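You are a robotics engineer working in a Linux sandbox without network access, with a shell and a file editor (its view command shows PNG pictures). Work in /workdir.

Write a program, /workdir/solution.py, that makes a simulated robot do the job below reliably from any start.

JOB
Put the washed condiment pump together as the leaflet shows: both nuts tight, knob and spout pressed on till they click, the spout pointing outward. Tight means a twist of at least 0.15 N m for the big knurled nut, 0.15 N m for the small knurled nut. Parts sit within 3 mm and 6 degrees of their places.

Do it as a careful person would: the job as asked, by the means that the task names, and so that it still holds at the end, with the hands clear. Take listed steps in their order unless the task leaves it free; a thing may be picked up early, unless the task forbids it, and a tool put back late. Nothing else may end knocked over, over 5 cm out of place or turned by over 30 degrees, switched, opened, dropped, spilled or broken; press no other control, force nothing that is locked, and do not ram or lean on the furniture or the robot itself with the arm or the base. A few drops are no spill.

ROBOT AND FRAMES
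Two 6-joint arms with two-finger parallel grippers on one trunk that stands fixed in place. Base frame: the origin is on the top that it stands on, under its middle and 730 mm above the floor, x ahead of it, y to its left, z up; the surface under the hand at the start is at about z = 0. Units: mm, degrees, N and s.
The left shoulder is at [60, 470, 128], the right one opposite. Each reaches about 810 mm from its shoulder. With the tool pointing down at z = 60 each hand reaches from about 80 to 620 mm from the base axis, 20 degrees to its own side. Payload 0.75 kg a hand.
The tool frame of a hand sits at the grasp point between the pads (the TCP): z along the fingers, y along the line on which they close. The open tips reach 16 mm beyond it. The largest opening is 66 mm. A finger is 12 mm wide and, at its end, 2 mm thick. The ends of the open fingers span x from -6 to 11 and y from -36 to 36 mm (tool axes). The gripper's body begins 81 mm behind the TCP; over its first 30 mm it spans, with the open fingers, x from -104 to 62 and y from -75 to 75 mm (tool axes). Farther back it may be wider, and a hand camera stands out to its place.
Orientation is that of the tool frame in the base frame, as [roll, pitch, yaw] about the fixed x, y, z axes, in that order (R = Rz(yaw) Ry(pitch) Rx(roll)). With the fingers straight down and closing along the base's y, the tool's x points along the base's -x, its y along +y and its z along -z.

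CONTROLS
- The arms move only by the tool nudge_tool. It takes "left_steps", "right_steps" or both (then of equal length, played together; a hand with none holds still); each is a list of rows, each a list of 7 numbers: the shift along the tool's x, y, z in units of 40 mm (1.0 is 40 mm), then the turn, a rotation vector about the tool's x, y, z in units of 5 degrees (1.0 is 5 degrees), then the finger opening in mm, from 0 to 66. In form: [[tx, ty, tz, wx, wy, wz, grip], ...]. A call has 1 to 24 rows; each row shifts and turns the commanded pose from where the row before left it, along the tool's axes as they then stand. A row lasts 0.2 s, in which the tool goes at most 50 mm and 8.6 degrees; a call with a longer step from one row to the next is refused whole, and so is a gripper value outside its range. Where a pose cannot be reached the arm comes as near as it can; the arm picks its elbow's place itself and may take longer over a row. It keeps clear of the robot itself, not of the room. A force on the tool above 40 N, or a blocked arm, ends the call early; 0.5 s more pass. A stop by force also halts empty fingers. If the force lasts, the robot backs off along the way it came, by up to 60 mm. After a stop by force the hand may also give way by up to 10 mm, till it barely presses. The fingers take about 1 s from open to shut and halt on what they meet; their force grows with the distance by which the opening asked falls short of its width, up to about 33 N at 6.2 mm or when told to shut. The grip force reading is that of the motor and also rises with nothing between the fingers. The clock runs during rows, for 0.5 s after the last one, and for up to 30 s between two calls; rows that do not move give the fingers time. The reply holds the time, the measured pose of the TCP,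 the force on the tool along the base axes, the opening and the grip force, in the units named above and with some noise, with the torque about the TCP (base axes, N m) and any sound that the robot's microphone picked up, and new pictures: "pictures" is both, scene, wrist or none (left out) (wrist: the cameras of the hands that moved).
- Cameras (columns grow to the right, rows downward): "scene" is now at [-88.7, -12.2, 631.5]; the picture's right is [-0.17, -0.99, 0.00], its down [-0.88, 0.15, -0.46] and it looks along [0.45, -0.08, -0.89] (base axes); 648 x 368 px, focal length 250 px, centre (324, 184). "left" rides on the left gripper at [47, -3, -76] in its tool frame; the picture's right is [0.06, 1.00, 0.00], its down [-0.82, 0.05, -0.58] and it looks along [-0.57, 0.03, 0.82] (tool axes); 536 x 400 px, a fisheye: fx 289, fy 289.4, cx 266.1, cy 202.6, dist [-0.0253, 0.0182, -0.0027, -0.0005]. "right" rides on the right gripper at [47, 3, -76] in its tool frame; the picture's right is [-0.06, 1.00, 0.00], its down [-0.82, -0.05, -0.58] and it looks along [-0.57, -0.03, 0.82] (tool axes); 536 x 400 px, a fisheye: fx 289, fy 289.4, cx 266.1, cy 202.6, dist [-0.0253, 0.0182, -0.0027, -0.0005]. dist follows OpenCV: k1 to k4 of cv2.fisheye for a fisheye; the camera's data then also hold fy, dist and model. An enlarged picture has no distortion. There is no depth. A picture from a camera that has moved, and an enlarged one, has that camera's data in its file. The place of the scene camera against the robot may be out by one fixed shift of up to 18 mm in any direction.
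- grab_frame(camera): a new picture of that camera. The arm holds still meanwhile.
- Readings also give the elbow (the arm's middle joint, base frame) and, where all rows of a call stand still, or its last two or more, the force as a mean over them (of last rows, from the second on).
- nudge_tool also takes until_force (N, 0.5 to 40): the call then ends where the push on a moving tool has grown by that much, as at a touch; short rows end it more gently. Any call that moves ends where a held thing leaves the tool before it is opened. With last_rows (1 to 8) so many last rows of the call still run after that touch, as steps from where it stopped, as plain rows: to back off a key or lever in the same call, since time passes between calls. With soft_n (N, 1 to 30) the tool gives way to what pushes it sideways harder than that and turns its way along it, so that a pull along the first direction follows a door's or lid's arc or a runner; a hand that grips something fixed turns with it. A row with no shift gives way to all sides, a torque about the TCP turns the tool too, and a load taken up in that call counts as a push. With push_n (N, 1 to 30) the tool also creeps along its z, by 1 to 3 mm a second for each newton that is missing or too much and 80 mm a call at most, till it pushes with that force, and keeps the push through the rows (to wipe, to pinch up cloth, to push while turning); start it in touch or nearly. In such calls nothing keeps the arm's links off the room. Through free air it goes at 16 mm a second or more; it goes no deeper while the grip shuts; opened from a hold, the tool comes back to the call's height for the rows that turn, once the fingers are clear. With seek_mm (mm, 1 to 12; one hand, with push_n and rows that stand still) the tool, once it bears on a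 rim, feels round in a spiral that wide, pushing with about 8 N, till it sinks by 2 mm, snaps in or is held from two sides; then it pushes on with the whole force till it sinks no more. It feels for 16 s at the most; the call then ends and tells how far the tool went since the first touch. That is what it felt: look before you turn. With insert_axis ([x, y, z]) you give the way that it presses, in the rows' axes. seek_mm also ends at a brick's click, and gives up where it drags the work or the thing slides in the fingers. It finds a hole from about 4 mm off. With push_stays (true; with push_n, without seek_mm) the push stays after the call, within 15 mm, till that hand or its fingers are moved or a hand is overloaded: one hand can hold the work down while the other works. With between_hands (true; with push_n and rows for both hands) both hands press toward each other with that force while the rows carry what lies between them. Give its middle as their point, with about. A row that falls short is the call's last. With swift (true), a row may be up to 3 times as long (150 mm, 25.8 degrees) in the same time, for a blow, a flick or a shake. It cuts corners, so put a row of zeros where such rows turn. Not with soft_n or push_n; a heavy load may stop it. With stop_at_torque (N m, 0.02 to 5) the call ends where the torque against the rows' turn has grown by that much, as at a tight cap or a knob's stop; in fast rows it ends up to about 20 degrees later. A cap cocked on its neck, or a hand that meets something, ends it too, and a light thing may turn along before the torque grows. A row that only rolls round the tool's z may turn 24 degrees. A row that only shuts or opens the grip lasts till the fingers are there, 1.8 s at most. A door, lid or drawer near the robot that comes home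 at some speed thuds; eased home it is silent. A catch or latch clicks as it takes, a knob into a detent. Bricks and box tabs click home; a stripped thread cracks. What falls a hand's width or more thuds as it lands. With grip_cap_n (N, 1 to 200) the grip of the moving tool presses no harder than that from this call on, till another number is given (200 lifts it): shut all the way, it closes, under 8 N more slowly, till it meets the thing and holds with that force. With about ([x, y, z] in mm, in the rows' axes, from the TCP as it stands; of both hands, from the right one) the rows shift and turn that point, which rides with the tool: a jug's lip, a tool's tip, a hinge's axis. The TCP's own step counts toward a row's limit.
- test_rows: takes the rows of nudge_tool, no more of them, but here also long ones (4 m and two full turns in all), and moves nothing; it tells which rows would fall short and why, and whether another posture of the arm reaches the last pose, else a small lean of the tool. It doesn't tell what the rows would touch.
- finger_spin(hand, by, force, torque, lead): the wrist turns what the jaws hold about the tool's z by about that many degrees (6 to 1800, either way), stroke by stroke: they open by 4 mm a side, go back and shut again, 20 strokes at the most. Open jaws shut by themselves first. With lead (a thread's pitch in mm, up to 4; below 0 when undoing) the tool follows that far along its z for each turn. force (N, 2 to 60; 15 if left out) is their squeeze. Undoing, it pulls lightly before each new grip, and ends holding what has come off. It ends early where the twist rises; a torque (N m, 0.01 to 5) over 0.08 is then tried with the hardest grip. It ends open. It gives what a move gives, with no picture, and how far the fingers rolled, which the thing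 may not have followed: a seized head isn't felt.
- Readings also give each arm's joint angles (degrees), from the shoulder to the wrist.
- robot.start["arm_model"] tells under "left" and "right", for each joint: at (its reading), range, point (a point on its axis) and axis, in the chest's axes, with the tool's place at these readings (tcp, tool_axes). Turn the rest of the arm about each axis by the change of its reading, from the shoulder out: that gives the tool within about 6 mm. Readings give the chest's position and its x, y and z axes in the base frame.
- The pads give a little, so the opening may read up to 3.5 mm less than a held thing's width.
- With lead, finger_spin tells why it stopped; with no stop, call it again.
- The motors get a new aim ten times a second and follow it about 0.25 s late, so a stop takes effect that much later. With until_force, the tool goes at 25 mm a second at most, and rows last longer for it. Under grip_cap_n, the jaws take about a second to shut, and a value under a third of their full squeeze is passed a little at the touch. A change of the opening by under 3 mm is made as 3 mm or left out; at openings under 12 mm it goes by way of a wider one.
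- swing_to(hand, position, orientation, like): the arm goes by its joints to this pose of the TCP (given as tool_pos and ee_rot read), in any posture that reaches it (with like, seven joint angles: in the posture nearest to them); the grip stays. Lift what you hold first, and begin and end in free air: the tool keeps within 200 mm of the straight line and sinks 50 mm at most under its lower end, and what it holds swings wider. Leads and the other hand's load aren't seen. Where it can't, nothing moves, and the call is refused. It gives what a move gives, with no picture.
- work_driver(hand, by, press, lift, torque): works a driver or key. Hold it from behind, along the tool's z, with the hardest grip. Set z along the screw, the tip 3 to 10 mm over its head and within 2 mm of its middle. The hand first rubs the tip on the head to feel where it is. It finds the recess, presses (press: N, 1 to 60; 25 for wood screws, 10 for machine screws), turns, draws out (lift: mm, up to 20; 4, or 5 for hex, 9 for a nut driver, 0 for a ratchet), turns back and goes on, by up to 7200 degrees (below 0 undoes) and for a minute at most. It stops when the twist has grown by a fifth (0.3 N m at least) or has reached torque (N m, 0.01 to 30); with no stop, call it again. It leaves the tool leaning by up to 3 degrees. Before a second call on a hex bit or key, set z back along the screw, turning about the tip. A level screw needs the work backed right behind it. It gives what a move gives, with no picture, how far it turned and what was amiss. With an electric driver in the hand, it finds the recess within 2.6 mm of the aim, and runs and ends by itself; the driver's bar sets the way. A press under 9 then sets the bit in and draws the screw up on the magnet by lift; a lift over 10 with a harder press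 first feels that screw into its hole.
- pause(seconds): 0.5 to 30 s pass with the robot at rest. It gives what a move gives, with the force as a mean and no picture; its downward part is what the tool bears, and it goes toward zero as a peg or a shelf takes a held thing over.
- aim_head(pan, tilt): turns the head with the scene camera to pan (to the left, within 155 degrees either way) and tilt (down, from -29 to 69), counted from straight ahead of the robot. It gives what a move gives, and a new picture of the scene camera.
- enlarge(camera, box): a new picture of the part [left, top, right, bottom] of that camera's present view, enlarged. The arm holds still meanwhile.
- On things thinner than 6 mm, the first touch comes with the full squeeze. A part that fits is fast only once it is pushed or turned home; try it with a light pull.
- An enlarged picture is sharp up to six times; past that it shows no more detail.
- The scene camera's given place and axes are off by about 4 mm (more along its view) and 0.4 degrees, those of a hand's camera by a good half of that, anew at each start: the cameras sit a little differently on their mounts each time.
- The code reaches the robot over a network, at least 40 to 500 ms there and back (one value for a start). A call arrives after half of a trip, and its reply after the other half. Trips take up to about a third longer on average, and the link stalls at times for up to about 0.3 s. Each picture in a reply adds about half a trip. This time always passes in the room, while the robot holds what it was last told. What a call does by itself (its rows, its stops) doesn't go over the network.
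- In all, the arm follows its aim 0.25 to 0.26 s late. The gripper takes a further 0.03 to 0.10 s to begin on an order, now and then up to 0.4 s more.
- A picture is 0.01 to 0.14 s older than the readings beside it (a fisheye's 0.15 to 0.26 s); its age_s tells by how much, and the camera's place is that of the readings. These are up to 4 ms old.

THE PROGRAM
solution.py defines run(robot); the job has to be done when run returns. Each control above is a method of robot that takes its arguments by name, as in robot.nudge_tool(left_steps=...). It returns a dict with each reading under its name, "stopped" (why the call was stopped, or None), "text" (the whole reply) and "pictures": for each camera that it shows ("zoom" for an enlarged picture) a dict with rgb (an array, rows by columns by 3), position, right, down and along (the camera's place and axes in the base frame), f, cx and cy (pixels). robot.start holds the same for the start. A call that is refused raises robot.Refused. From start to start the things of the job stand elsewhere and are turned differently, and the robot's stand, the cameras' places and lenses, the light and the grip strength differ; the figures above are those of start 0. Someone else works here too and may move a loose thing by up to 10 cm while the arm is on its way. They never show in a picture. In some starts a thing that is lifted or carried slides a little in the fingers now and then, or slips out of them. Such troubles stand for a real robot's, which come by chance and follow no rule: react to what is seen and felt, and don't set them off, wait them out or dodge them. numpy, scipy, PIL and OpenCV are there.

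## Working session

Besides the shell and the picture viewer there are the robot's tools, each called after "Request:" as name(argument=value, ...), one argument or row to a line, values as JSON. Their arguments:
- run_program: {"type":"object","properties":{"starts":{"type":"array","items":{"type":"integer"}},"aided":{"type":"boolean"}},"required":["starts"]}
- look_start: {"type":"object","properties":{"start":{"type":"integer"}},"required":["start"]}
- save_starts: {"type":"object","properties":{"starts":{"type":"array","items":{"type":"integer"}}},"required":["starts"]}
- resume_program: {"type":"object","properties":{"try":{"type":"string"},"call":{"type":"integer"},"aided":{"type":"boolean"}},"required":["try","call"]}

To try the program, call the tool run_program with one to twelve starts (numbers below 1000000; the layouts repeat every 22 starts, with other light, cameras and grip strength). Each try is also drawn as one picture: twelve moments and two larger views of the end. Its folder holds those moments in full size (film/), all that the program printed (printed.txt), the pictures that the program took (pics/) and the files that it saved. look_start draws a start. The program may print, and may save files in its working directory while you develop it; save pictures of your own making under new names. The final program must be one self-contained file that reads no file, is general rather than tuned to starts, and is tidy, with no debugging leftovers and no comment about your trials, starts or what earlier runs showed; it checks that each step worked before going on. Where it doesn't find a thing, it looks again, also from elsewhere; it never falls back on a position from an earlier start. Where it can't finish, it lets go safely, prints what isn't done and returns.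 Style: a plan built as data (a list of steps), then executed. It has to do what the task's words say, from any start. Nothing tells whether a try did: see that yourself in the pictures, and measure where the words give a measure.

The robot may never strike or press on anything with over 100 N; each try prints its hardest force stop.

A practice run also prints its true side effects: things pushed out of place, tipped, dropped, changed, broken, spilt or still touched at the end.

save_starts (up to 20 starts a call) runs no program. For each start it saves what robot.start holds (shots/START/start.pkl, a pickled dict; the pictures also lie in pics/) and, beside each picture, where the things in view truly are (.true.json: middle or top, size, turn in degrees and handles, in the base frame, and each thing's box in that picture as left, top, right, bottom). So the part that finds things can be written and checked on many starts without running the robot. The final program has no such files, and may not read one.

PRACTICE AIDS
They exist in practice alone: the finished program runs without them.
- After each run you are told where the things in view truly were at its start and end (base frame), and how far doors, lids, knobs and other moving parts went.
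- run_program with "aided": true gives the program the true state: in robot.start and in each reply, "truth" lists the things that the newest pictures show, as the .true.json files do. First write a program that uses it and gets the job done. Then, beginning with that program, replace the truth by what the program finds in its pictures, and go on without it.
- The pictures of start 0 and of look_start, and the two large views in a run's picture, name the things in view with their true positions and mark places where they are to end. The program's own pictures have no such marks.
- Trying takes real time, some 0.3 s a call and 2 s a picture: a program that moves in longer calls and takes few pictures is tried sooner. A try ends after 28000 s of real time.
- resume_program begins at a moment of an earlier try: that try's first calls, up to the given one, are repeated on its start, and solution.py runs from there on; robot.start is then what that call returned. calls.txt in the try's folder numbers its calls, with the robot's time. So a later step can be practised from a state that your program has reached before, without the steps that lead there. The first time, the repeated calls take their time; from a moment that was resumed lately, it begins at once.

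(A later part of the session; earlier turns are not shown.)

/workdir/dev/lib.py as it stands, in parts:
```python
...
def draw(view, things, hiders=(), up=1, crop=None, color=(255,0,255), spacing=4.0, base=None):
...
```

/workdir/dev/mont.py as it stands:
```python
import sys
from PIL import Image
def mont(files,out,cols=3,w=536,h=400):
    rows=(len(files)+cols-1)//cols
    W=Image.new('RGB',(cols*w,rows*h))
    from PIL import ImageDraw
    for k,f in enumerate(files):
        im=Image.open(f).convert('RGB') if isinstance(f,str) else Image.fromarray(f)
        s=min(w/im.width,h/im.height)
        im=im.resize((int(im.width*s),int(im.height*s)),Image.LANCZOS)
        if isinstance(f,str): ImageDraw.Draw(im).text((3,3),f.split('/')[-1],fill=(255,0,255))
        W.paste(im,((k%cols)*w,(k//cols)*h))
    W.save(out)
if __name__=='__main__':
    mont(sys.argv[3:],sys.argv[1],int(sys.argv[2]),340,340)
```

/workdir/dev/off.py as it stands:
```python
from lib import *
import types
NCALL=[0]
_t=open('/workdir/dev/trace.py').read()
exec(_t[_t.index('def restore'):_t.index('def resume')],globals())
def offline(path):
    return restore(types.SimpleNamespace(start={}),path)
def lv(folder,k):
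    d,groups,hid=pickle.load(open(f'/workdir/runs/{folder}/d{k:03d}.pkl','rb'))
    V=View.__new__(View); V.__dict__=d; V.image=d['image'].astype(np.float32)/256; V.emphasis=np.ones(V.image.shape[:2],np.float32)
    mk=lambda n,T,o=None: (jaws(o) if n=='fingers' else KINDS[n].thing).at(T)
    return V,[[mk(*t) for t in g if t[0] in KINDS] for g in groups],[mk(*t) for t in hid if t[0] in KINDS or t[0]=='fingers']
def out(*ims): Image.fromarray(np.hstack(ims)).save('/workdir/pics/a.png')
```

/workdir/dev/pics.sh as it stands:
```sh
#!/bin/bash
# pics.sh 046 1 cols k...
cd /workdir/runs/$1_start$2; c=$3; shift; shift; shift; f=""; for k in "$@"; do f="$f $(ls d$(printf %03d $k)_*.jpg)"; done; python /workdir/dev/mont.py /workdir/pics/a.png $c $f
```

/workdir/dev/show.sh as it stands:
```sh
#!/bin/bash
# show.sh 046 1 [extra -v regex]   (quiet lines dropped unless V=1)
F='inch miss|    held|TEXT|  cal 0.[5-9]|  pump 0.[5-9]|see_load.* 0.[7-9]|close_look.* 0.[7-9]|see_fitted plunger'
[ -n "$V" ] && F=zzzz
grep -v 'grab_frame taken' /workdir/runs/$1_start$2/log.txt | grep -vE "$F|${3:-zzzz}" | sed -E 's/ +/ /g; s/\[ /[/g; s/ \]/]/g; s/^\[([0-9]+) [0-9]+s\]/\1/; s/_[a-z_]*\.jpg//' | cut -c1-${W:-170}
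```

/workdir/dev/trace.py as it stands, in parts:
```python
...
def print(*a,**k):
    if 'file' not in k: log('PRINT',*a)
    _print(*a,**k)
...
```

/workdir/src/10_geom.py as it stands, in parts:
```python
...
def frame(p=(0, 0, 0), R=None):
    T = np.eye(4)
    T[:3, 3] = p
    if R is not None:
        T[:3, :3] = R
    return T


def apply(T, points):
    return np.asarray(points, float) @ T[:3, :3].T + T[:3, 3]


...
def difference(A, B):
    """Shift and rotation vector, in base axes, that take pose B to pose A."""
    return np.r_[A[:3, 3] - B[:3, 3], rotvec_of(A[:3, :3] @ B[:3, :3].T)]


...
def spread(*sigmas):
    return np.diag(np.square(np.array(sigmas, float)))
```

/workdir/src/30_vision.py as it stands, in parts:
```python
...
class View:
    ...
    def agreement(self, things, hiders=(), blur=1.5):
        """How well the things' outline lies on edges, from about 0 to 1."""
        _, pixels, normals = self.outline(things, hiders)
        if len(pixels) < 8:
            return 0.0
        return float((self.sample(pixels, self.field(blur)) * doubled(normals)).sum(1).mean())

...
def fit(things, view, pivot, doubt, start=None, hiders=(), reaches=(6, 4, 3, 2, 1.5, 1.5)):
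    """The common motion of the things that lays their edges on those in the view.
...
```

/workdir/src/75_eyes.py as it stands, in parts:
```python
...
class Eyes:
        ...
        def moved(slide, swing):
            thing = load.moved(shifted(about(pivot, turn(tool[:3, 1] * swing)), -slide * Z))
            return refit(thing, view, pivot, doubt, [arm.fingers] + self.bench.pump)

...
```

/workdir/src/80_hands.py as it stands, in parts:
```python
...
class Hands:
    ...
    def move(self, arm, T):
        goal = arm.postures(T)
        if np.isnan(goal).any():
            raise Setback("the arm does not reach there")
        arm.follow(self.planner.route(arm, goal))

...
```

Request:
run_program(
  starts=[1,2,12,3,4,5],
  aided=true,
)

```text
start 1: the program crashed; ended at 466 s after 282 calls; force stops 0; side effects: sp gland is still touched; picture: runs/048_start1/film.png
truly, at the start (base frame, mm): pump body middle [254.0, -155.0, 64.0], turned -93.0 degrees; inlet ball middle [49.0, -101.0, 10.0], turned -164.0 degrees; spring middle [258.0, -260.0, 29.0], turned -168.0 degrees; plunger middle [202.0, -26.0, 57.0], turned -40.0 degrees; cover plate middle [390.0, -392.0, 24.0], turned -91.0 degrees; portion collar middle [389.0, -261.0, 8.0], turned -141.0 degrees; portion collar middle [328.0, -221.0, 8.0], turned 82.0 degrees; big knurled nut middle [215.0, -498.0, 16.0], turned 178.0 degrees; small knurled nut middle [125.0, -242.0, 7.0], turned 138.0 degrees; plunger knob middle [361.0, -165.0, 13.0], turned -177.0 degrees; pump spout middle [460.0, 120.0, 17.0], turned 157.0 degrees; dispenser lid middle [389.0, 540.0, 18.0], turned -90.0 degrees; leaflet middle [558.0, 540.0, 133.0], turned -90.0 degrees; divider middle [284.0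, 379.0, 36.0], turned -90.0 degrees; drying board middle [316.0, -391.0, 10.0], turned -91.0 degrees; divider middle [284.0, 346.0, 36.0], turned -90.0 degrees
truly, at the end (base frame, mm): pump body middle [253.0, -155.0, 64.0], turned -96.0 degrees; plunger middle [256.0, -122.0, 125.0], turned -156.0 degrees; cover plate middle [253.0, -155.0, 89.0], turned -97.0 degrees; portion collar middle [389.0, -261.0, 8.0], turned -141.0 degrees; portion collar middle [328.0, -221.0, 8.0], turned 82.0 degrees; big knurled nut middle [222.0, -212.0, 185.0], turned 14.0 degrees; small knurled nut middle [249.0, -191.0, 100.0], turned -72.0 degrees; plunger knob middle [361.0, -165.0, 13.0], turned -177.0 degrees; pump spout middle [460.0, 120.0, 17.0], turned 157.0 degrees; divider middle [284.0, 379.0, 36.0], turned -90.0 degrees; drying board middle [316.0, -391.0, 10.0], turned -91.0 degrees; dispenser lid middle [389.0, 540.0, 18.0], turned -90.0 degrees; divider middle [284.0, 346.0, 36.0], turned -90.0 degrees; label dispenser middle [254.0, 540.0, 35.0], turned -90.0 degrees; divider middle [284.0, 313.0, 36.0], turned -90.0 degrees; leaflet middle [558.0, 540.0, 133.0], turned -90.0 degrees
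~^^^^^^^^^^^
  File "solution.py", line 2292, in carry_out
    return step.action(self, step.part)
           ~~~~~~~~~~~^^^^^^^^^^^^^^^^^
  File "solution.py", line 2129, in put_in
    hands.hunt(["body"])
    ~~~~~~~~~~^^^^^^^^^^
  File "solution.py", line 1910, in hunt
    self.eyes.review(self.eyes.take_bearings(self.main), self.eyes.hiders(self.main), bench.lost(names), sure)
    ~~~~~~~~~~~~~~~~^^^^^^^^^^^^^^^^^^^^^^^^^^^^^^^^^^^^^^^^^^^^^^^^^^^^^^^^^^^^^^^^^^^^^^^^^^^^^^^^^^^^^^^^^^
  File "solution.py", line 1734, in review
    for thing in self.search(view, hiders, names, sure) if names else ():
                 ~~~~~~~~~~~^^^^^^^^^^^^^^^^^^^^^^^^^^^
  File "solution.py", line 1724, in search
    return search.find([self.bench.kind(name) for name in names], sure)
           ~~~~~~~~~~~^^^^^^^^^^^^^^^^^^^^^^^^^^^^^^^^^^^^^^^^^^^^^^^^^
  File "solution.py", line 2404, in find
    t=time.process_time(); r=_find(self,kinds,sure); self.explain; out=[]
                             ~~~~~^^^^^^^^^^^^^^^^^
  File "solution.py", line 1600, in find
    while candidates := [candidate for candidate in map(self.weigh, trials) if candidate.score > sure]:
                                                    ~~~^^^^^^^^^^^^^^^^^^^^
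  File "solution.py", line 1575, in weigh
    if len(pixels) < 10 or not in_area or self.bench.collides(thing):
                                          ~~~~~~~~~~~~~~~~~~~^^^^^^^
  File "solution.py", line 1122, in collides
    return any(a.contains(b.beads()).mean() > 0.08 for a, b in pairs)
  File "solution.py", line 1122, in <genexpr>
    return any(a.contains(b.beads()).mean() > 0.08 for a, b in pairs)
               ~~~~~~~~~~^^^^^^^^^^^
  File "solution.py", line 402, in contains
    return np.any([shape.hides(points, points + 0.01, -1.0) for shape in self.shapes], axis=0)
                   ~~~~~~~~~~~^^^^^^^^^^^^^^^^^^^^^^^^^^^^^
  File "solution.py", line 396, in hides
    hidden[hidden] = np.any([shape.hides(points, eye, grow) for shape in self.shapes], axis=0)
                             ~~~~~~~~~~~^^^^^^^^^^^^^^^^^^^
  File "solution.py", line 191, in hides
    t0, t1 = clipped(np.array([Z, -Z]), vec(self.high + grow, grow - self.low), points, eye)
             ~~~~~~~^^^^^^^^^^^^^^^^^^^^^^^^^^^^^^^^^^^^^^^^^^^^^^^^^^^^^^^^^^^^^^^^^^^^^^^^
  File "solution.py", line 142, in clipped
    rate = (eye - points) @ normals.T
            ~~~~^~~~~~~~
ValueError: operands could not be broadcast together with shapes (60,3) (45,3)

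start 2: the program ran to its end; ended at 1027 s after 630 calls; force stops 0; side effects: none; picture: runs/048_start2/film.png
truly, at the start (base frame, mm): pump body middle [366.0, -185.0, 64.0], turned -77.0 degrees; inlet ball middle [336.0, -35.0, 18.0], turned 162.0 degrees; outlet ball middle [483.0, -164.0, 7.0], turned -165.0 degrees; spring middle [82.0, -18.0, 29.0], turned -61.0 degrees; plunger middle [415.0, -142.0, 11.0], turned 33.0 degrees; cover plate middle [429.0, -390.0, 24.0], turned -88.0 degrees; portion collar middle [181.0, -170.0, 8.0], turned -103.0 degrees; portion collar middle [282.0, -195.0, 8.0], turned -121.0 degrees; big knurled nut middle [468.0, -236.0, 11.0], turned 14.0 degrees; small knurled nut middle [152.0, -372.0, 7.0], turned -37.0 degrees; plunger knob middle [210.0, -313.0, 19.0], turned -88.0 degrees; pump spout middle [214.0, -9.0, 13.0], turned -114.0 degrees; divider middle [334.0, 380.0, 36.0], turned -90.0 degrees; dispenser lid middle [439.0, 540.0, 18.0], turned -90.0 degrees; divider middle [334.0, 347.0, 36.0], turned -90.0 degrees; label dispenser middle [304.0, 540.0, 35.0], turned -90.0 degrees
truly, at the end (base frame, mm): pump body middle [366.0, -188.0, 64.0], turned -77.0 degrees; outlet ball middle [374.0, -224.0, 124.0], turned -29.0 degrees; plunger middle [359.0, -156.0, 125.0], turned -162.0 degrees; cover plate middle [366.0, -187.0, 89.0], turned -77.0 degrees; portion collar middle [181.0, -170.0, 8.0], turned -103.0 degrees; portion collar middle [282.0, -195.0, 8.0], turned -121.0 degrees; big knurled nut middle [359.0, -156.0, 103.0], turned -87.0 degrees; small knurled nut middle [374.0, -224.0, 100.0], turned -48.0 degrees; plunger knob middle [210.0, -313.0, 19.0], turned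 -88.0 degrees; pump spout middle [382.0, -250.0, 135.0], turned -73.0 degrees; divider middle [334.0, 380.0, 36.0], turned -90.0 degrees; label dispenser middle [304.0, 540.0, 35.0], turned -90.0 degrees; divider middle [334.0, 347.0, 36.0], turned -90.0 degrees; drying board middle [355.0, -393.0, 10.0], turned -88.0 degrees; divider middle [334.0, 314.0, 36.0], turned -90.0 degrees; dispenser lid middle [439.0, 540.0, 18.0], turned -90.0 degrees
put the plunger into the barrel: the right arm was stopped in row 6 (right hand): the held thing left the tool; the commanded pose is now the measured one
see that the spout points outward: the spout does not show
see that the spout points outward: the spout does not show
see that the spout points outward: the spout does not show
see that the spout points outward: the spout does not stay pointing outward
see that the spout points outward: the spout does not show
Gave up: 5 tries have failed. Not done: see that the spout points outward; put the first collar on the rod; put the second collar on the rod; put the knob on the rod; press the knob on; take the hands away

start 12: the program ran to its end; ended at 1044 s after 523 calls; force stops 0; side effects: sp knob is still touched; picture: runs/048_start12/film.png
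truly, at the start (base frame, mm): pump body middle [399.0, -200.0, 64.0], turned 36.0 degrees; inlet ball middle [450.0, 142.0, 10.0], turned -51.0 degrees; outlet ball middle [405.0, 203.0, 7.0], turned 14.0 degrees; spring middle [211.0, -110.0, 14.0], turned 177.0 degrees; plunger middle [215.0, 145.0, 49.0], turned 3.0 degrees; cover plate middle [418.0, -385.0, 24.0], turned -90.0 degrees; portion collar middle [265.0, -245.0, 8.0], turned 146.0 degrees; portion collar middle [268.0, -295.0, 16.0], turned -107.0 degrees; big knurled nut middle [189.0, -167.0, 11.0], turned -161.0 degrees; small knurled nut middle [133.0, -343.0, 7.0], turned 151.0 degrees; plunger knob middle [566.0, -432.0, 13.0], turned 137.0 degrees; pump spout middle [274.0, 59.0, 19.0], turned 10.0 degrees; divider middle [334.0, 379.0, 36.0], turned -90.0 degrees; dispenser lid middle [439.0, 540.0, 18.0], turned -90.0 degrees; divider middle [334.0, 346.0, 36.0], turned -90.0 degrees; drying board middle [344.0, -385.0, 10.0], turned -90.0 degrees
truly, at the end (base frame, mm): pump body middle [395.0, -206.0, 64.0], turned 32.0 degrees; plunger middle [367.0, -224.0, 125.0], turned -41.0 degrees; cover plate middle [396.0, -207.0, 89.0], turned 33.0 degrees; portion collar middle [367.0, -224.0, 121.0], turned 146.0 degrees; portion collar middle [367.0, -224.0, 136.0], turned -120.0 degrees; big knurled nut middle [367.0, -224.0, 103.0], turned 10.0 degrees; small knurled nut middle [426.0, -187.0, 100.0], turned -16.0 degrees; plunger knob middle [326.0, -486.0, 279.0], turned 16.0 degrees; pump spout middle [449.0, -172.0, 135.0], turned 32.0 degrees; divider middle [334.0, 379.0, 36.0], turned -90.0 degrees; label dispenser middle [304.0, 540.0, 35.0], turned -90.0 degrees; divider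 middle [334.0, 346.0, 36.0], turned -90.0 degrees; dispenser lid middle [439.0, 540.0, 18.0], turned -90.0 degrees; divider middle [334.0, 313.0, 36.0], turned -90.0 degrees; drying board middle [344.0, -385.0, 10.0], turned -90.0 degrees; divider middle [334.0, 280.0, 36.0], turned -90.0 degrees
put the spout on the riser: the right arm was stopped in row 6 (right hand): the held thing left the tool; the commanded pose is now the measured one
put the spout on the riser: the spout is not where it was
put the spout on the riser: the spout is not where it was
put the knob on the rod: there is no clear way for the arm
put the knob on the rod: there is no clear way for the arm
put the knob on the rod: there is no clear way for the arm
put the knob on the rod: there is no clear way for the arm
put the knob on the rod: there is no clear way for the arm
Gave up: 5 tries have failed. Not done: put the knob on the rod; press the knob on; take the hands away

start 3: the program ran to its end; ended at 1112 s after 553 calls; force stops 0; side effects: none; picture: runs/048_start3/film.png
truly, at the start (base frame, mm): pump body middle [345.0, -238.0, 64.0], turned 62.0 degrees; inlet ball middle [234.0, 122.0, 10.0], turned 97.0 degrees; outlet ball middle [130.0, 59.0, 7.0], turned -106.0 degrees; spring middle [98.0, -27.0, 29.0], turned -177.0 degrees; plunger middle [326.0, -115.0, 49.0], turned 99.0 degrees; cover plate middle [389.0, -429.0, 24.0], turned -88.0 degrees; portion collar middle [236.0, -259.0, 8.0], turned -60.0 degrees; portion collar middle [241.0, -537.0, 12.0], turned -176.0 degrees; big knurled nut middle [169.0, -180.0, 11.0], turned 26.0 degrees; small knurled nut middle [313.0, -382.0, 15.0], turned -32.0 degrees; plunger knob middle [199.0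, -349.0, 21.0], turned -31.0 degrees; pump spout middle [363.0, 127.0, 17.0], turned 174.0 degrees; leaflet middle [558.0, 490.0, 133.0], turned -90.0 degrees; dispenser lid middle [389.0, 490.0, 18.0], turned -90.0 degrees; drying board middle [315.0, -431.0, 10.0], turned -88.0 degrees; label dispenser middle [254.0, 490.0, 35.0], turned -90.0 degrees
truly, at the end (base frame, mm): pump body middle [337.0, -239.0, 64.0], turned 59.0 degrees; outlet ball middle [356.0, -207.0, 124.0], turned 118.0 degrees; plunger middle [320.0, -267.0, 125.0], turned 83.0 degrees; cover plate middle [336.0, -239.0, 89.0], turned 59.0 degrees; portion collar middle [236.0, -259.0, 8.0], turned -60.0 degrees; portion collar middle [241.0, -537.0, 12.0], turned -176.0 degrees; big knurled nut middle [320.0, -267.0, 103.0], turned -135.0 degrees; small knurled nut middle [356.0, -207.0, 100.0], turned 134.0 degrees; plunger knob middle [199.0, -349.0, 21.0], turned -31.0 degrees; pump spout middle [120.0, -181.0, 11.0], turned -179.0 degrees; dispenser lid middle [389.0, 490.0, 18.0], turned -90.0 degrees; label dispenser middle [254.0, 490.0, 35.0], turned -90.0 degrees; drying board middle [315.0, -431.0, 10.0], turned -88.0 degrees; divider middle [284.0, 330.0, 36.0], turned -90.0 degrees; leaflet middle [558.0, 490.0, 133.0], turned -90.0 degrees; divider middle [284.0, 297.0, 36.0], turned -90.0 degrees
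put the outlet ball into the riser: the outlet ball has shifted in the fingers
put the spout on the riser: the spout does not go in
put the spout on the riser: the spout does not go in
put the spout on the riser: the spout is not where it was
put the spout on the riser: the spout is not where it was
put the spout on the riser: the spout is not where it was
Gave up: 5 tries have failed. Not done: put the spout on the riser; point the spout outward; press the spout on; see that the spout points outward; put the first collar on the rod; put the second collar on the rod; put the knob on the rod; press the knob on; take the hands away

start 4: the program ran to its end; ended at 849 s after 492 calls; force stops 0; side effects: none; picture: runs/048_start4/film.png
truly, at the start (base frame, mm): pump body middle [175.0, -127.0, 64.0], turned 92.0 degrees; outlet ball middle [430.0, -121.0, 7.0], turned 79.0 degrees; spring middle [345.0, -98.0, 29.0], turned 129.0 degrees; plunger middle [420.0, 201.0, 49.0], turned 132.0 degrees; cover plate middle [373.0, -398.0, 24.0], turned -88.0 degrees; portion collar middle [396.0, -165.0, 8.0], turned -86.0 degrees; portion collar middle [314.0, -296.0, 12.0], turned -165.0 degrees; big knurled nut middle [235.0, -250.0, 11.0], turned -33.0 degrees; small knurled nut middle [341.0, -168.0, 7.0], turned -162.0 degrees; plunger knob middle [546.0, -449.0, 13.0], turned 64.0 degrees; pump spout middle [401.0, 33.0, 19.0], turned 87.0 degrees; divider middle [334.0, 380.0, 36.0], turned -90.0 degrees; dispenser lid middle [439.0, 540.0, 18.0], turned -90.0 degrees; divider middle [334.0, 347.0, 36.0], turned -90.0 degrees; label dispenser middle [304.0, 540.0, 35.0], turned -90.0 degrees; divider middle [334.0, 314.0, 36.0],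 turned -90.0 degrees
truly, at the end (base frame, mm): pump body middle [169.0, -135.0, 64.0], turned 86.0 degrees; outlet ball middle [172.0, -98.0, 124.0], turned 100.0 degrees; plunger middle [166.0, -168.0, 125.0], turned 146.0 degrees; cover plate middle [169.0, -135.0, 89.0], turned 86.0 degrees; portion collar middle [396.0, -165.0, 8.0], turned -86.0 degrees; portion collar middle [314.0, -296.0, 12.0], turned -165.0 degrees; big knurled nut middle [166.0, -167.0, 103.0], turned -153.0 degrees; small knurled nut middle [171.0, -98.0, 100.0], turned -161.0 degrees; plunger knob middle [546.0, -449.0, 13.0], turned 64.0 degrees; pump spout middle [401.0, 33.0, 19.0], turned 87.0 degrees; divider middle [334.0, 380.0, 36.0], turned -90.0 degrees; label dispenser middle [304.0, 540.0, 35.0], turned -90.0 degrees; divider middle [334.0, 347.0, 36.0], turned -90.0 degrees; drying board middle [299.0, -401.0, 10.0], turned -88.0 degrees; dispenser lid middle [439.0, 540.0, 18.0], turned -90.0 degrees; divider middle [334.0, 314.0, 36.0], turned -90.0 degrees
put the outlet ball into the riser: there is no clear way for the arm
put the outlet ball into the riser: the outlet ball has not come to rest in its place
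Gave up: the outlet ball is nowhere to be seen. Not done: put the outlet ball into the riser; put the spout on the riser; point the spout outward; press the spout on; see that the spout points outward; put the first collar on the rod; put the second collar on the rod; put the knob on the rod; press the knob on; take the hands away

start 5: the program ran to its end; ended at 817 s after 470 calls; force stops 0; side effects: none; picture: runs/048_start5/film.png
truly, at the start (base frame, mm): pump body middle [360.0, -182.0, 64.0], turned 160.0 degrees; inlet ball middle [291.0, 115.0, 18.0], turned -104.0 degrees; spring middle [307.0, -82.0, 29.0], turned -144.0 degrees; plunger middle [170.0, -130.0, 49.0], turned 74.0 degrees; cover plate middle [417.0, -376.0, 24.0], turned -88.0 degrees; portion collar middle [175.0, -343.0, 8.0], turned 110.0 degrees; portion collar middle [190.0, -394.0, 8.0], turned -81.0 degrees; big knurled nut middle [211.0, -457.0, 15.0], turned -48.0 degrees; small knurled nut middle [183.0, -195.0, 7.0], turned -49.0 degrees; plunger knob middle [347.0, -499.0, 13.0], turned -154.0 degrees; pump spout middle [288.0, -1.0, 19.0], turned -116.0 degrees; divider middle [334.0, 379.0, 36.0], turned -90.0 degrees; dispenser lid middle [439.0, 540.0, 18.0], turned -90.0 degrees; divider middle [334.0, 346.0, 36.0], turned -90.0 degrees; drying board middle [343.0, -378.0, 10.0], turned -88.0 degrees; label dispenser middle [304.0, 540.0, 35.0], turned -90.0 degrees
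truly, at the end (base frame, mm): pump body middle [366.0, -184.0, 64.0], turned 156.0 degrees; inlet ball middle [400.0, -198.0, 28.0], turned -158.0 degrees; plunger middle [396.0, -198.0, 125.0], turned 36.0 degrees; cover plate middle [367.0, -184.0, 89.0], turned 156.0 degrees; portion collar middle [175.0, -343.0, 8.0], turned 110.0 degrees; portion collar middle [190.0, -394.0, 8.0], turned -81.0 degrees; big knurled nut middle [397.0, -198.0, 103.0], turned 98.0 degrees; small knurled nut middle [333.0, -169.0, 100.0], turned -96.0 degrees; plunger knob middle [347.0, -499.0, 13.0], turned -154.0 degrees; pump spout middle [307.0, -162.0, 135.0], turned 164.0 degrees; divider middle [334.0, 379.0, 36.0], turned -90.0 degrees; label dispenser middle [304.0, 540.0, 35.0], turned -90.0 degrees; divider middle [334.0, 346.0, 36.0], turned -90.0 degrees; divider middle [334.0, 313.0, 36.0], turned -90.0 degrees; dispenser lid middle [439.0, 540.0, 18.0], turned -90.0 degrees; drying board middle [343.0, -378.0, 10.0], turned -88.0 degrees
put the small nut on the riser: the small nut has shifted in the fingers
put the small nut on the riser: the small nut has shifted in the fingers
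put the outlet ball into the riser: the fingers did not close on the outlet ball
point the spout outward: the spout does not show
point the spout outward: the spout does not show
point the spout outward: the spout does not show
point the spout outward: the spout does not show
point the spout outward: the spout does not show
Gave up: 5 tries have failed. Not done: point the spout outward; press the spout on; see that the spout points outward; put the first collar on the rod; put the second collar on the rod; put the knob on the rod; press the knob on; take the hands away
```

```bash
cd /workdir; for s in 1 2 3 4 5 12; do grep STEP runs/048_start$s/log.txt | tail -1; done; dev/show.sh 048 1 'glide|grip' | sed -n '/STEP 7/,/CRASH/p' ; dev/show.sh 048 2 'glide|grip' | sed -n '/STEP 10/,$p' | head -64
```

```text
[218 579s] STEP 7 put the big nut on the barrel robot 365 s cpu 83 MB 425
[472 1172s] STEP 13 see that the spout points outward robot 831 s cpu 207 MB 436
[352 862s] STEP 10 put the spout on the riser robot 597 s cpu 108 MB 418
[383 955s] STEP 9 put the outlet ball into the riser robot 672 s cpu 149 MB 431
[438 1134s] STEP 11 point the spout outward robot 760 s cpu 154 MB 437
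[489 1289s] STEP 16 put the knob on the rod robot 946 s cpu 215 MB 437
218 STEP 7 put the big nut on the barrel robot 365 s cpu 83 MB 425
218 PLAN big nut direct right cost 2.7 open 63 tilt -20.0 [-7. -11. 147. -3. 59. 130.] [61. -1. 115. -2. 48. 9.] [214. -496. 16.] [253. -125. 99.]
223 go right [-7. -17. 138. -2. 72. 129.] miss [5.9 0.67 0.92 0.64 -0.93 0.53] lag [0.09 -0.62 0.05 -0.21 0.1 0.75]
241 see_load big nut 0.68 [0.2 -0.31 0.09 0.17 0.65 0.06] d120
241 see_load big nut 0.48 [1.06 -0.07 0.45 2.05 -4.31 -0.39] d121
241 see_load big nut 0.41 [0.65 1.06 1.04 6.64 -3.34 -0.67] d123
241 see_load big nut 0.07 [1.12 -0.36 1.75 4.28 -4.71 -0.61] d124
241 see_load big nut 0.24 [-0.3 -0.34 -0.05 -1. 1.59 0.12] d128
241 see_load big nut 0.69 [1.31 1.29 7.72 7. -5.37 -0.85] d131
241 see_load big nut 0.69 [-1.25 -1.11 6.69 -5.9 6.95 1.74] d132
241 see_load big nut 0.23 [-0.65 -0.39 1.09 -0.82 1.87 0.26] d134
245 go right [61. -2. 98. -3. 65. 9.] miss [-0.62 -6.52 -0.62 -0.53 0.03 -0.38] lag [-0.02 -0.63 0.11 -0.56 0.04 1.19]
247 OFFSET [14.97 16.12 34.39] lean 3.0
250 OFFSET [-0.06 -1.45 7.94] lean 0.6
254 OFFSET [0.05 -0.27 -7.07] lean 0.3
256 pump 0.41 347 [0.22 2.34 0.51 0.03 -0.14 -0.06] d144
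256 OFFSET [-0.53 -2.42 6.32] lean 0.6
259 pump 0.48 323 [-0.16 1.49 0.26 -0.14 -0.14 -0.19] d146
259 OFFSET [0.38 -0.64 -0.66] lean 0.3
259 see_touching big nut 0.79 [-0.04 -0.02 -0.05 -0.07 0.05 0.] d148
261 pump 0.41 371 [0.36 0.28 -0.26 -0.11 0.09 0.2] d149
261 OFFSET [-0.47 -0.52 10.06] lean 5.2
265 pump 0.39 314 [0.4 2.15 0.72 -0.01 0.22 -0.06] d151
265 OFFSET [0.03 -1.92 -1.33] lean 0.7
265 see_touching big nut 0.60 [-0.5 -0.42 -0.04 -0.95 0.37 0.01] d153
267 pump 0.40 338 [0.65 0.21 -0.36 -0.07 0.24 0.06] d154
267 OFFSET [0.35 -0.91 7.16] lean 0.5
272 pump 0.34 322 [1.38 2.03 0.77 0.06 0.05 -0.2] d156
272 pump 0.40 329 [0.69 1.99 -0.29 -0.07 0.24 -0.51] d157
272 OFFSET [0.11 -1.47 -0.1] lean 0.3
272 see_touching big nut 0.83 [0.01 0.01 -0.02 -0.01 -0.01 0.] d159
274 pump 0.40 377 [0.62 -0.03 -0.64 0.08 0.35 0.04] d160
274 OFFSET [-0.81 0.21 10.48] lean 5.2
278 pump 0.31 320 [1.63 2.04 0.66 0.01 -0.07 -0.21] d162
278 pump 0.34 327 [0.89 1.1 -0.52 -0.19 -0.01 -0.46] d163
278 SETBACK in look_in the pump is not where it was
278 PRINT put the big nut on the barrel: the pump is not where it was
280 WITHDRAWN right big nut
281 go right [57. -13. 111. 0. 78. -2.] miss [1.07 -0.24 2.88 0.14 -0.55 0.04] lag [0.16 -0.18 -0.29 -0.36 -0.08 1.3]
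282 CRASH Traceback (most recent call last):
371 STEP 10 put the spout on the riser robot 606 s cpu 127 MB 436
371 PLAN spout relay right cost 51.4 open 45 tilt -150.0 [54. 43. 73. 46. 80. -117.] [98. 2. 133. -31. 60. -50.] [214. -9. 14.] [120. -214. 40.]
373 go right [50. 40. 69. 43. 87. -114.] miss [-5.5 -4.64 2.16 -0.99 -0.2 0.04] lag [-0.1 -0.67 0.66 0.3 -0.71 1.6]
374 cal 0.45 468 [-0.51 0.37 0.07 0.13 0.06 0.05] d295
386 go right [98. -4. 134. -31. 62. -51.] miss [1.96 -6.3 -0.17 1.31 0.31 0.32] lag [-0.2 0.13 -0.6 1.04 -0.26 0.97]
392 PLAN spout relay right cost 26.4 open 45 tilt -140.0 [55. 15. 121. 27. 78. 21.] [110. 14. 133. -46. 70. 136.] [122. -246. 18.] [101. -213. 14.]
394 go right [50. 14. 111. 24. 89. 21.] miss [5.2 1.32 0.53 0.55 0.63 0.89] lag [-0.02 0.57 -1. 1.45 0.1 0.83]
395 cal 0.48 323 [0.06 0.39 -0.1 -0.08 0.08 -0.08] d301
408 go right [111. 8. 135. -45. 71. 135.] miss [-0.8 -8.58 -5.32 1.01 0.19 -0.07] lag [-0.04 0.54 -0.86 1.71 0.18 1.]
414 PLAN spout direct right cost 11.7 open 45 tilt -60.0 [56. 7. 131. 29. 63. 35.] [61. -3. 134. -83. 49. 116.] [124. -249. 10.] [369. -223. 118.]
416 go right [51. 3. 123. 26. 76. 36.] miss [6.43 0.39 1.87 0.51 1.18 0.67] lag [-0.21 0.69 -1.26 1.51 0.29 0.6]
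430 go right [56. -6. 128. -75. 43. 104.] miss [-1.93 6.2 -2.62 2.56 1.2 0.97] lag [0.72 0.32 -0.54 1.24 -0.02 1.3]
432 OFFSET [17.36 7.99 17.72] lean 2.9
434 OFFSET [-3.32 4.14 5.52] lean 7.0
439 see_load spout 0.52 [0.13 -0.03 -0.1 -0.1 -0.17 -0.04] d314
439 see_load spout 0.50 [0.11 -0.41 -0.01 -1.22 5.23 -0.56] d315
439 see_load spout 0.27 [-0.35 0.32 -4.29 0.22 2.24 -0.12] d316
439 see_load spout 0.53 [-0.17 -0.9 0.17 -0.4 1.47 0.04] d317
439 see_load spout 0.52 [0.14 -0.04 3.39 -0.11 -0.18 -0.04] d319
439 see_load spout 0.49 [-0.01 -0.4 3.48 -1.23 5.27 -0.54] d320
439 see_load spout 0.52 [3.41 -0.16 3.26 -0.01 -12.62 -0.62] d321
439 see_load spout 0.54 [-0.27 -0.92 3.63 -0.46 1.37 0.22] d322
439 see_load spout 0.51 [1.81 -0.28 7. -0.62 -3.75 -0.52] d324
439 see_load spout 0.48 [-0.15 -0.4 6.97 -1.22 5.28 -0.55] d325
439 see_load spout 0.54 [3.7 -0.17 6.78 -0.02 -12.61 -0.64] d326
439 see_load spout 0.54 [-0.12 -0.97 7.19 -0.65 1.33 0.33] d327
439 see_load spout 0.10 [-0.98 1.78 4.86 1.88 2.93 -0.41] d328
439 OFFSET [-0.95 1.92 -0.06] lean 0.6
439 see_touching spout 0.53 [0.77 0.03 -0.05 0.01 -0.05 -0.] d329
441 OFFSET [-2.33 -0.01 7.28] lean 6.9
446 see_load spout 0.59 [0.17 0.04 0.2 0.08 -0.89 -0.] d333
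446 see_load spout 0.54 [-0.53 -0.33 0.3 -0.93 4.13 -0.] d334
446 see_load spout 0.58 [1.56 0.16 -0.1 0.66 -8.85 0.06] d335
446 see_load spout 0.58 [-1.88 -0.48 -0.11 -1.94 15.26 -0.14] d336
446 see_load spout 0.21 [0.17 0.55 -0.37 1.06 -0.83 -0.38] d337
446 see_load spout 0.59 [0.21 0.04 3.69 0.07 -0.87 -0.] d338
446 see_load spout 0.52 [-0.77 -0.33 3.78 -0.94 4.25 -0.01] d339
446 see_load spout 0.31 [-0.02 0.2 1.94 -0.14 0.27 -0.01] d340
446 see_load spout 0.43 [-0.52 0.1 3.87 -1.94 1.87 -0.75] d341
446 see_load spout 0.21 [0.23 0.56 3.11 1.08 -0.91 -0.3] d342
446 see_load spout 0.59 [1.66 -0.17 7.34 -0.27 -4.24 -0.05] d343
446 see_load spout 0.57 [-0.25 -0.31 7.28 -1. 4.47 -0.11] d344
446 see_load spout 0.59 [3.64 -0.04 7.19 0.48 -13.26 -0.01] d345
446 see_load spout 0.35 [-1.5 -0.13 7.01 -2.61 1.44 -1.15] d346
446 OFFSET [0.5 -0.06 -7.09] lean 0.4
450 see_fitted spout 0.61 [0.17 -0.15 -0.17 -0.28 -0.57 0.73] d349
450 MISFIT spout [0.18 0.13 -0.17 0.5 -0.39 0.73] body [363.11 -186.86] -78.1
450 STEP 11 point the spout outward robot 802 s cpu 205 MB 436
452 go right [34. 6. 84. 1. 93. 105.] miss [-5.59 9.85 -2.78 0.28 2.65 2.96] lag [0.67 0.32 -0.65 1.17 1.6 0.42]
453 see_fitted spout 0.52 [-0.17 -0.1 -0.06 -0.18 0.31 -0.06] d351
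453 MISFIT spout [0.06 -0.19 -0.06 -0.34 -0.11 -0.06] body [364.39 -186.48] -77.9
453 STEP 12 press the spout on robot 809 s cpu 205 MB 436
454 go right [38. 9. 87. 3. 86. 92.] miss [-6.82 6.24 -3.08 0.2 2.2 1.99] lag [0.44 -0.02 -0.44 0.77 1.2 0.82]
461 bear 6 [-2.89 2.06 -0.34 -0.24 0.55 0.55] [2. 0.8 1.9]
462 bear 9 [-2.77 2.16 -0.62 0.07 0.32 0.47] [-1.2 -0.6 5.6]
463 bear 12 [-2.78 2.15 -0.71 0.13 0.25 0.47] [4.3 3.5 12.6]
464 bear 15 [-2.78 2.05 -0.71 0.12 0.25 0.47] [2.4 2.6 13.1]
465 bear 18 [-2.8 2.05 -0.82 0.13 0.31 0.55] [-0.8 0.7 14.7]
466 bear 21 [-2.7 1.95 -0.92 0.12 0.31 0.55] [0.5 1.2 17.7]
467 bear 24 [-2.8 1.83 -1.03 0.13 0.32 0.59] [3.4 3.7 22.7]
468 bear 27 [-2.81 2.15 -1.93 0.07 0.37 0.61] [2.9 2.6 25.1]
469 bear 3 [-3.71 1.42 -1.54 -0.12 0.65 0.45] [-1.6 -0.8 -0.7]
472 see_fitted spout 0.84 [0.01 -0.16 0.12 -2.06 -0.66 4.31] d354
472 MISFIT spout [0.16 -0.02 0.12 0.21 -2.13 4.32] body [364.23 -186.76] -78.0
```

```bash
cd /workdir; dev/pics.sh 048 1 4 141 144 146 148 149 151 156 162
```

```text
(no output)
```

View /workdir/pics/a.png

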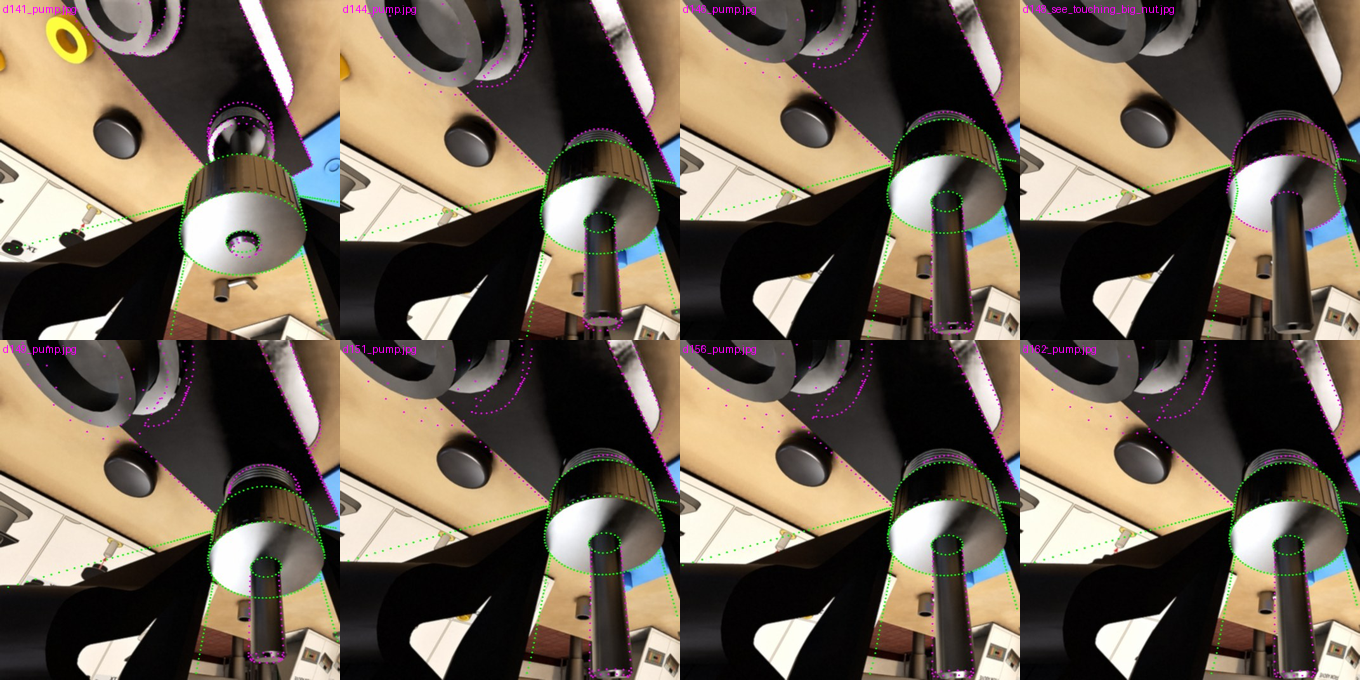

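```bash
cd /workdir/dev; cat > t40.py <<'EOF'
from off import *
ims=[]
for k in (144,146,149,151,156,162):
    V,g,hid=lv('048_start1',k); things=g[0]; piv=apply(things[0].T,100*Z)
    res=[]; t=time.time()
    for dx in (-6,-3,0,3,6):
      for dy in (-6,-3,0,3,6):
        F=fit(things,V,piv,spread(4,4,1,.2,.2,2),(dx,dy,0,0,0,0),hid,(12,9,6,4,3,2,1.5,1.5))
        res.append((F.share,V.agreement([t.moved(F.move) for t in things],hid),difference(F.move@frame(piv),frame(piv)),F))
    res.sort(key=lambda r:-r[0]); print(k,'%.1fs'%(time.time()-t),[round(r[0],2) for r in res[:25:3]],res[0][1:3])
    if k in (144,156): ims.append(draw(V,[t.moved(res[0][3].move) for t in things],hid))
out(*ims)
EOF
python t40.py
```

```text
144 4.7s [0.61, 0.61, 0.47, 0.42, 0.33, 0.22, 0.19, 0.17, 0.1] (0.6676760315895081, array([-0.59, -1.54, -0.82, -0.25, -0.25,  0.05]))
146 4.9s [0.53, 0.51, 0.48, 0.43, 0.4, 0.22, 0.17, 0.15, 0.13] (0.48050621151924133, array([-0.19, -3.18, -1.46,  0.01,  0.17,  0.03]))
149 4.7s [0.58, 0.57, 0.48, 0.45, 0.41, 0.29, 0.21, 0.15, 0.1] (0.5747068524360657, array([-0.63, -3.26, -0.53, -0.1 , -0.08, -0.34]))
151 4.6s [0.51, 0.46, 0.46, 0.37, 0.34, 0.24, 0.17, 0.14, 0.12] (0.45681044459342957, array([-1.1 , -5.37, -1.19, -0.15, -0.17, -0.38]))
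156 4.6s [0.48, 0.42, 0.39, 0.36, 0.33, 0.24, 0.17, 0.14, 0.12] (0.3916955888271332, array([-2.78, -5.53,  0.21, -0.34, -0.92, -0.02]))
162 4.8s [0.47, 0.41, 0.37, 0.35, 0.33, 0.28, 0.19, 0.14, 0.13] (0.3803951144218445, array([-2.97, -5.76,  0.46, -0.3 , -0.93, -0.06]))
```

View /workdir/pics/a.png

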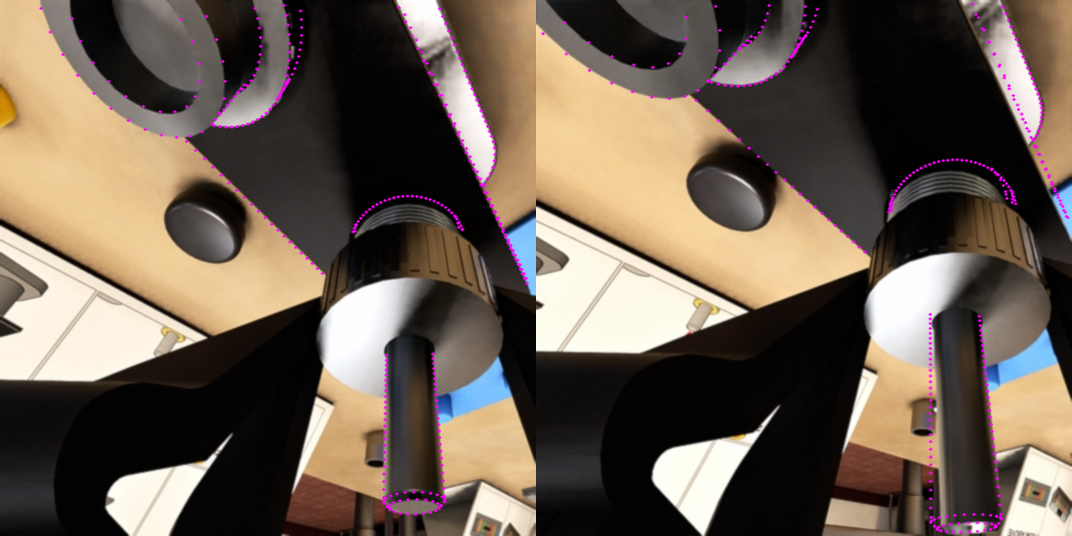

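```bash
cd /workdir; dev/show.sh 048 2 'glide|grip|see_load|go ' | sed -n '/STEP 13/,$p' | head -30; dev/show.sh 048 5 'glide|grip|see_load' | sed -n '/STEP 10/,$p' | grep -v "^[0-9]* go" | head -24
```

```text
472 STEP 13 see that the spout points outward robot 831 s cpu 207 MB 436
474 see_fitted spout 0.69 [0.44 0.79 -0.19 1.37 -0.82 4.1] d356
474 MISFIT spout [-0.68 0.59 -1.7 1.07 1.19 4.09] body [364.21 -186.52] -78.0
481 roll 4 False j6 109.7 [-0.02 0.13 0.32] [2.4 1.3 0.3]
485 see_fitted spout 0.61 [0.2 -0.07 -0.66 -1.57 -0.45 3.89] d359
485 MISFIT spout [0.11 0.18 -0.66 0.11 -1.62 3.9] body [364.43 -186.92] -77.5
492 roll 4 False j6 109.6 [-0.09 0.17 0.39] [4.7 2.3 0.2]
496 see_fitted spout 0.26 [0.08 0.1 -0.2 -0.16 0.13 7.04] d362
496 PRINT see that the spout points outward: the spout does not show
497 WITHDRAWN right None
499 see_fitted spout 0.75 [0.17 -0.71 -1.31 -0.97 -0.04 4.05] d364
499 MISFIT spout [0.72 0.01 -1.31 -0.15 -0.94 4.06] body [364.34 -187.43] -77.6
506 roll 4 False j6 109.6 [0.15 -0.17 0.32] [-0.3 -2.8 0.]
510 see_fitted spout 0.76 [0.14 -0.49 -1.27 -1.31 0.09 4.2] d367
510 MISFIT spout [0.52 0.02 -1.27 -0.38 -1.22 4.21] body [365.36 -186.28] -77.8
517 roll 4 False j6 108.8 [0.01 -0.14 0.4] [-0.5 -0.4 0.8]
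521 see_fitted spout 0.74 [0.13 -0.66 -1.28 -0.9 0.03 4.19] d370
521 MISFIT spout [0.67 -0.02 -1.29 -0.2 -0.85 4.19] body [365. -186.9] -77.7
528 roll 4 False j6 108.7 [-0.09 0.22 0.39] [3.5 2.9 0.2]
532 see_fitted spout 0.76 [0.11 -0.43 -1.2 -1.16 -0.06 4.3] d373
532 MISFIT spout [0.44 0.01 -1.2 -0.19 -1.13 4.3] body [364.68 -186.61] -77.8
539 roll 4 False j6 109.2 [-0.05 0.18 0.4] [1.9 1.2 0.4]
543 see_fitted spout 0.38 [-0.05 0.24 -0.74 -0.26 -0.08 0.04] d376
543 PRINT see that the spout points outward: the spout does not show
544 WITHDRAWN right None
546 see_fitted spout 0.38 [-0.09 0.21 -0.7 -0.21 -0.18 0.15] d378
546 PRINT see that the spout points outward: the spout does not show
547 WITHDRAWN right None
549 see_fitted spout 0.61 [0.2 0.41 -0.84 -1.43 -0.72 4.26] d380
549 MISFIT spout [-0.36 0.28 -0.84 0.4 -1.54 4.27] body [364.83 -186.87] -78.0
382 STEP 10 put the spout on the riser robot 621 s cpu 118 MB 437
382 PLAN spout direct right cost 11.5 open 45 tilt -60.0 [74. 48. 57. -29. 82. -74.] [27. -6. 138. 91. 41. -121.] [287. -2. 19.] [322. -174. 118.]
400 OFFSET [12.85 28.17 36.87] lean 1.7
402 OFFSET [12.28 6.27 25.27] lean 11.3
407 OFFSET [3. 6.65 8.65] lean 2.6
407 see_touching spout 0.13 [0.23 -5.54 -0.91 3.02 -1.71 0.1] d279
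409 OFFSET [6.76 4.9 26.43] lean 11.0
414 OFFSET [-1.75 4.48 1.93] lean 1.3
414 see_touching spout 0.17 [-2.71 2.62 -0.22 0.29 -0.34 0.01] d284
416 OFFSET [0.81 2.49 18.51] lean 9.1
421 OFFSET [0.53 9.22 2.53] lean 35.6
421 see_touching spout 0.15 [-2.53 1.24 0.02 -0.15 0.01 -0.02] d317
423 OFFSET [-10.77 4.31 17.76] lean 26.8
428 OFFSET [0.33 2.97 -3.03] lean 2.8
428 see_touching spout 0.00 [0.55 5.85 -0.36 -2.18 0.67 0.03] d350
430 OFFSET [-0.01 -0.84 13.24] lean 6.2
434 OFFSET [-0.18 1.97 -3.71] lean 1.3
438 see_fitted spout 0.59 [-0.11 0.16 -0.09 0.68 0.1 2.88] d384
438 MISFIT spout [0.16 -0.11 -0.09 -0.6 -0.33 2.88] body [354.67 -187.99] 159.2
438 STEP 11 point the spout outward robot 760 s cpu 154 MB 437
441 pump 0.47 236 [0.16 0.06 -0.03 0.12 -0.08 0.05] d385
441 see_fitted spout 0.80 [-0.28 -0.05 0.61 -0.12 0.17 9.31] d386
441 MISFIT spout [0.25 0.15 0.61 0.16 -0.14 9.31] body [354.97 -187.72] 159.2
450 roll 9 False j6 -116.2 [-0.05 0.19 0.12] [-5.2 0.3 13.2]
```

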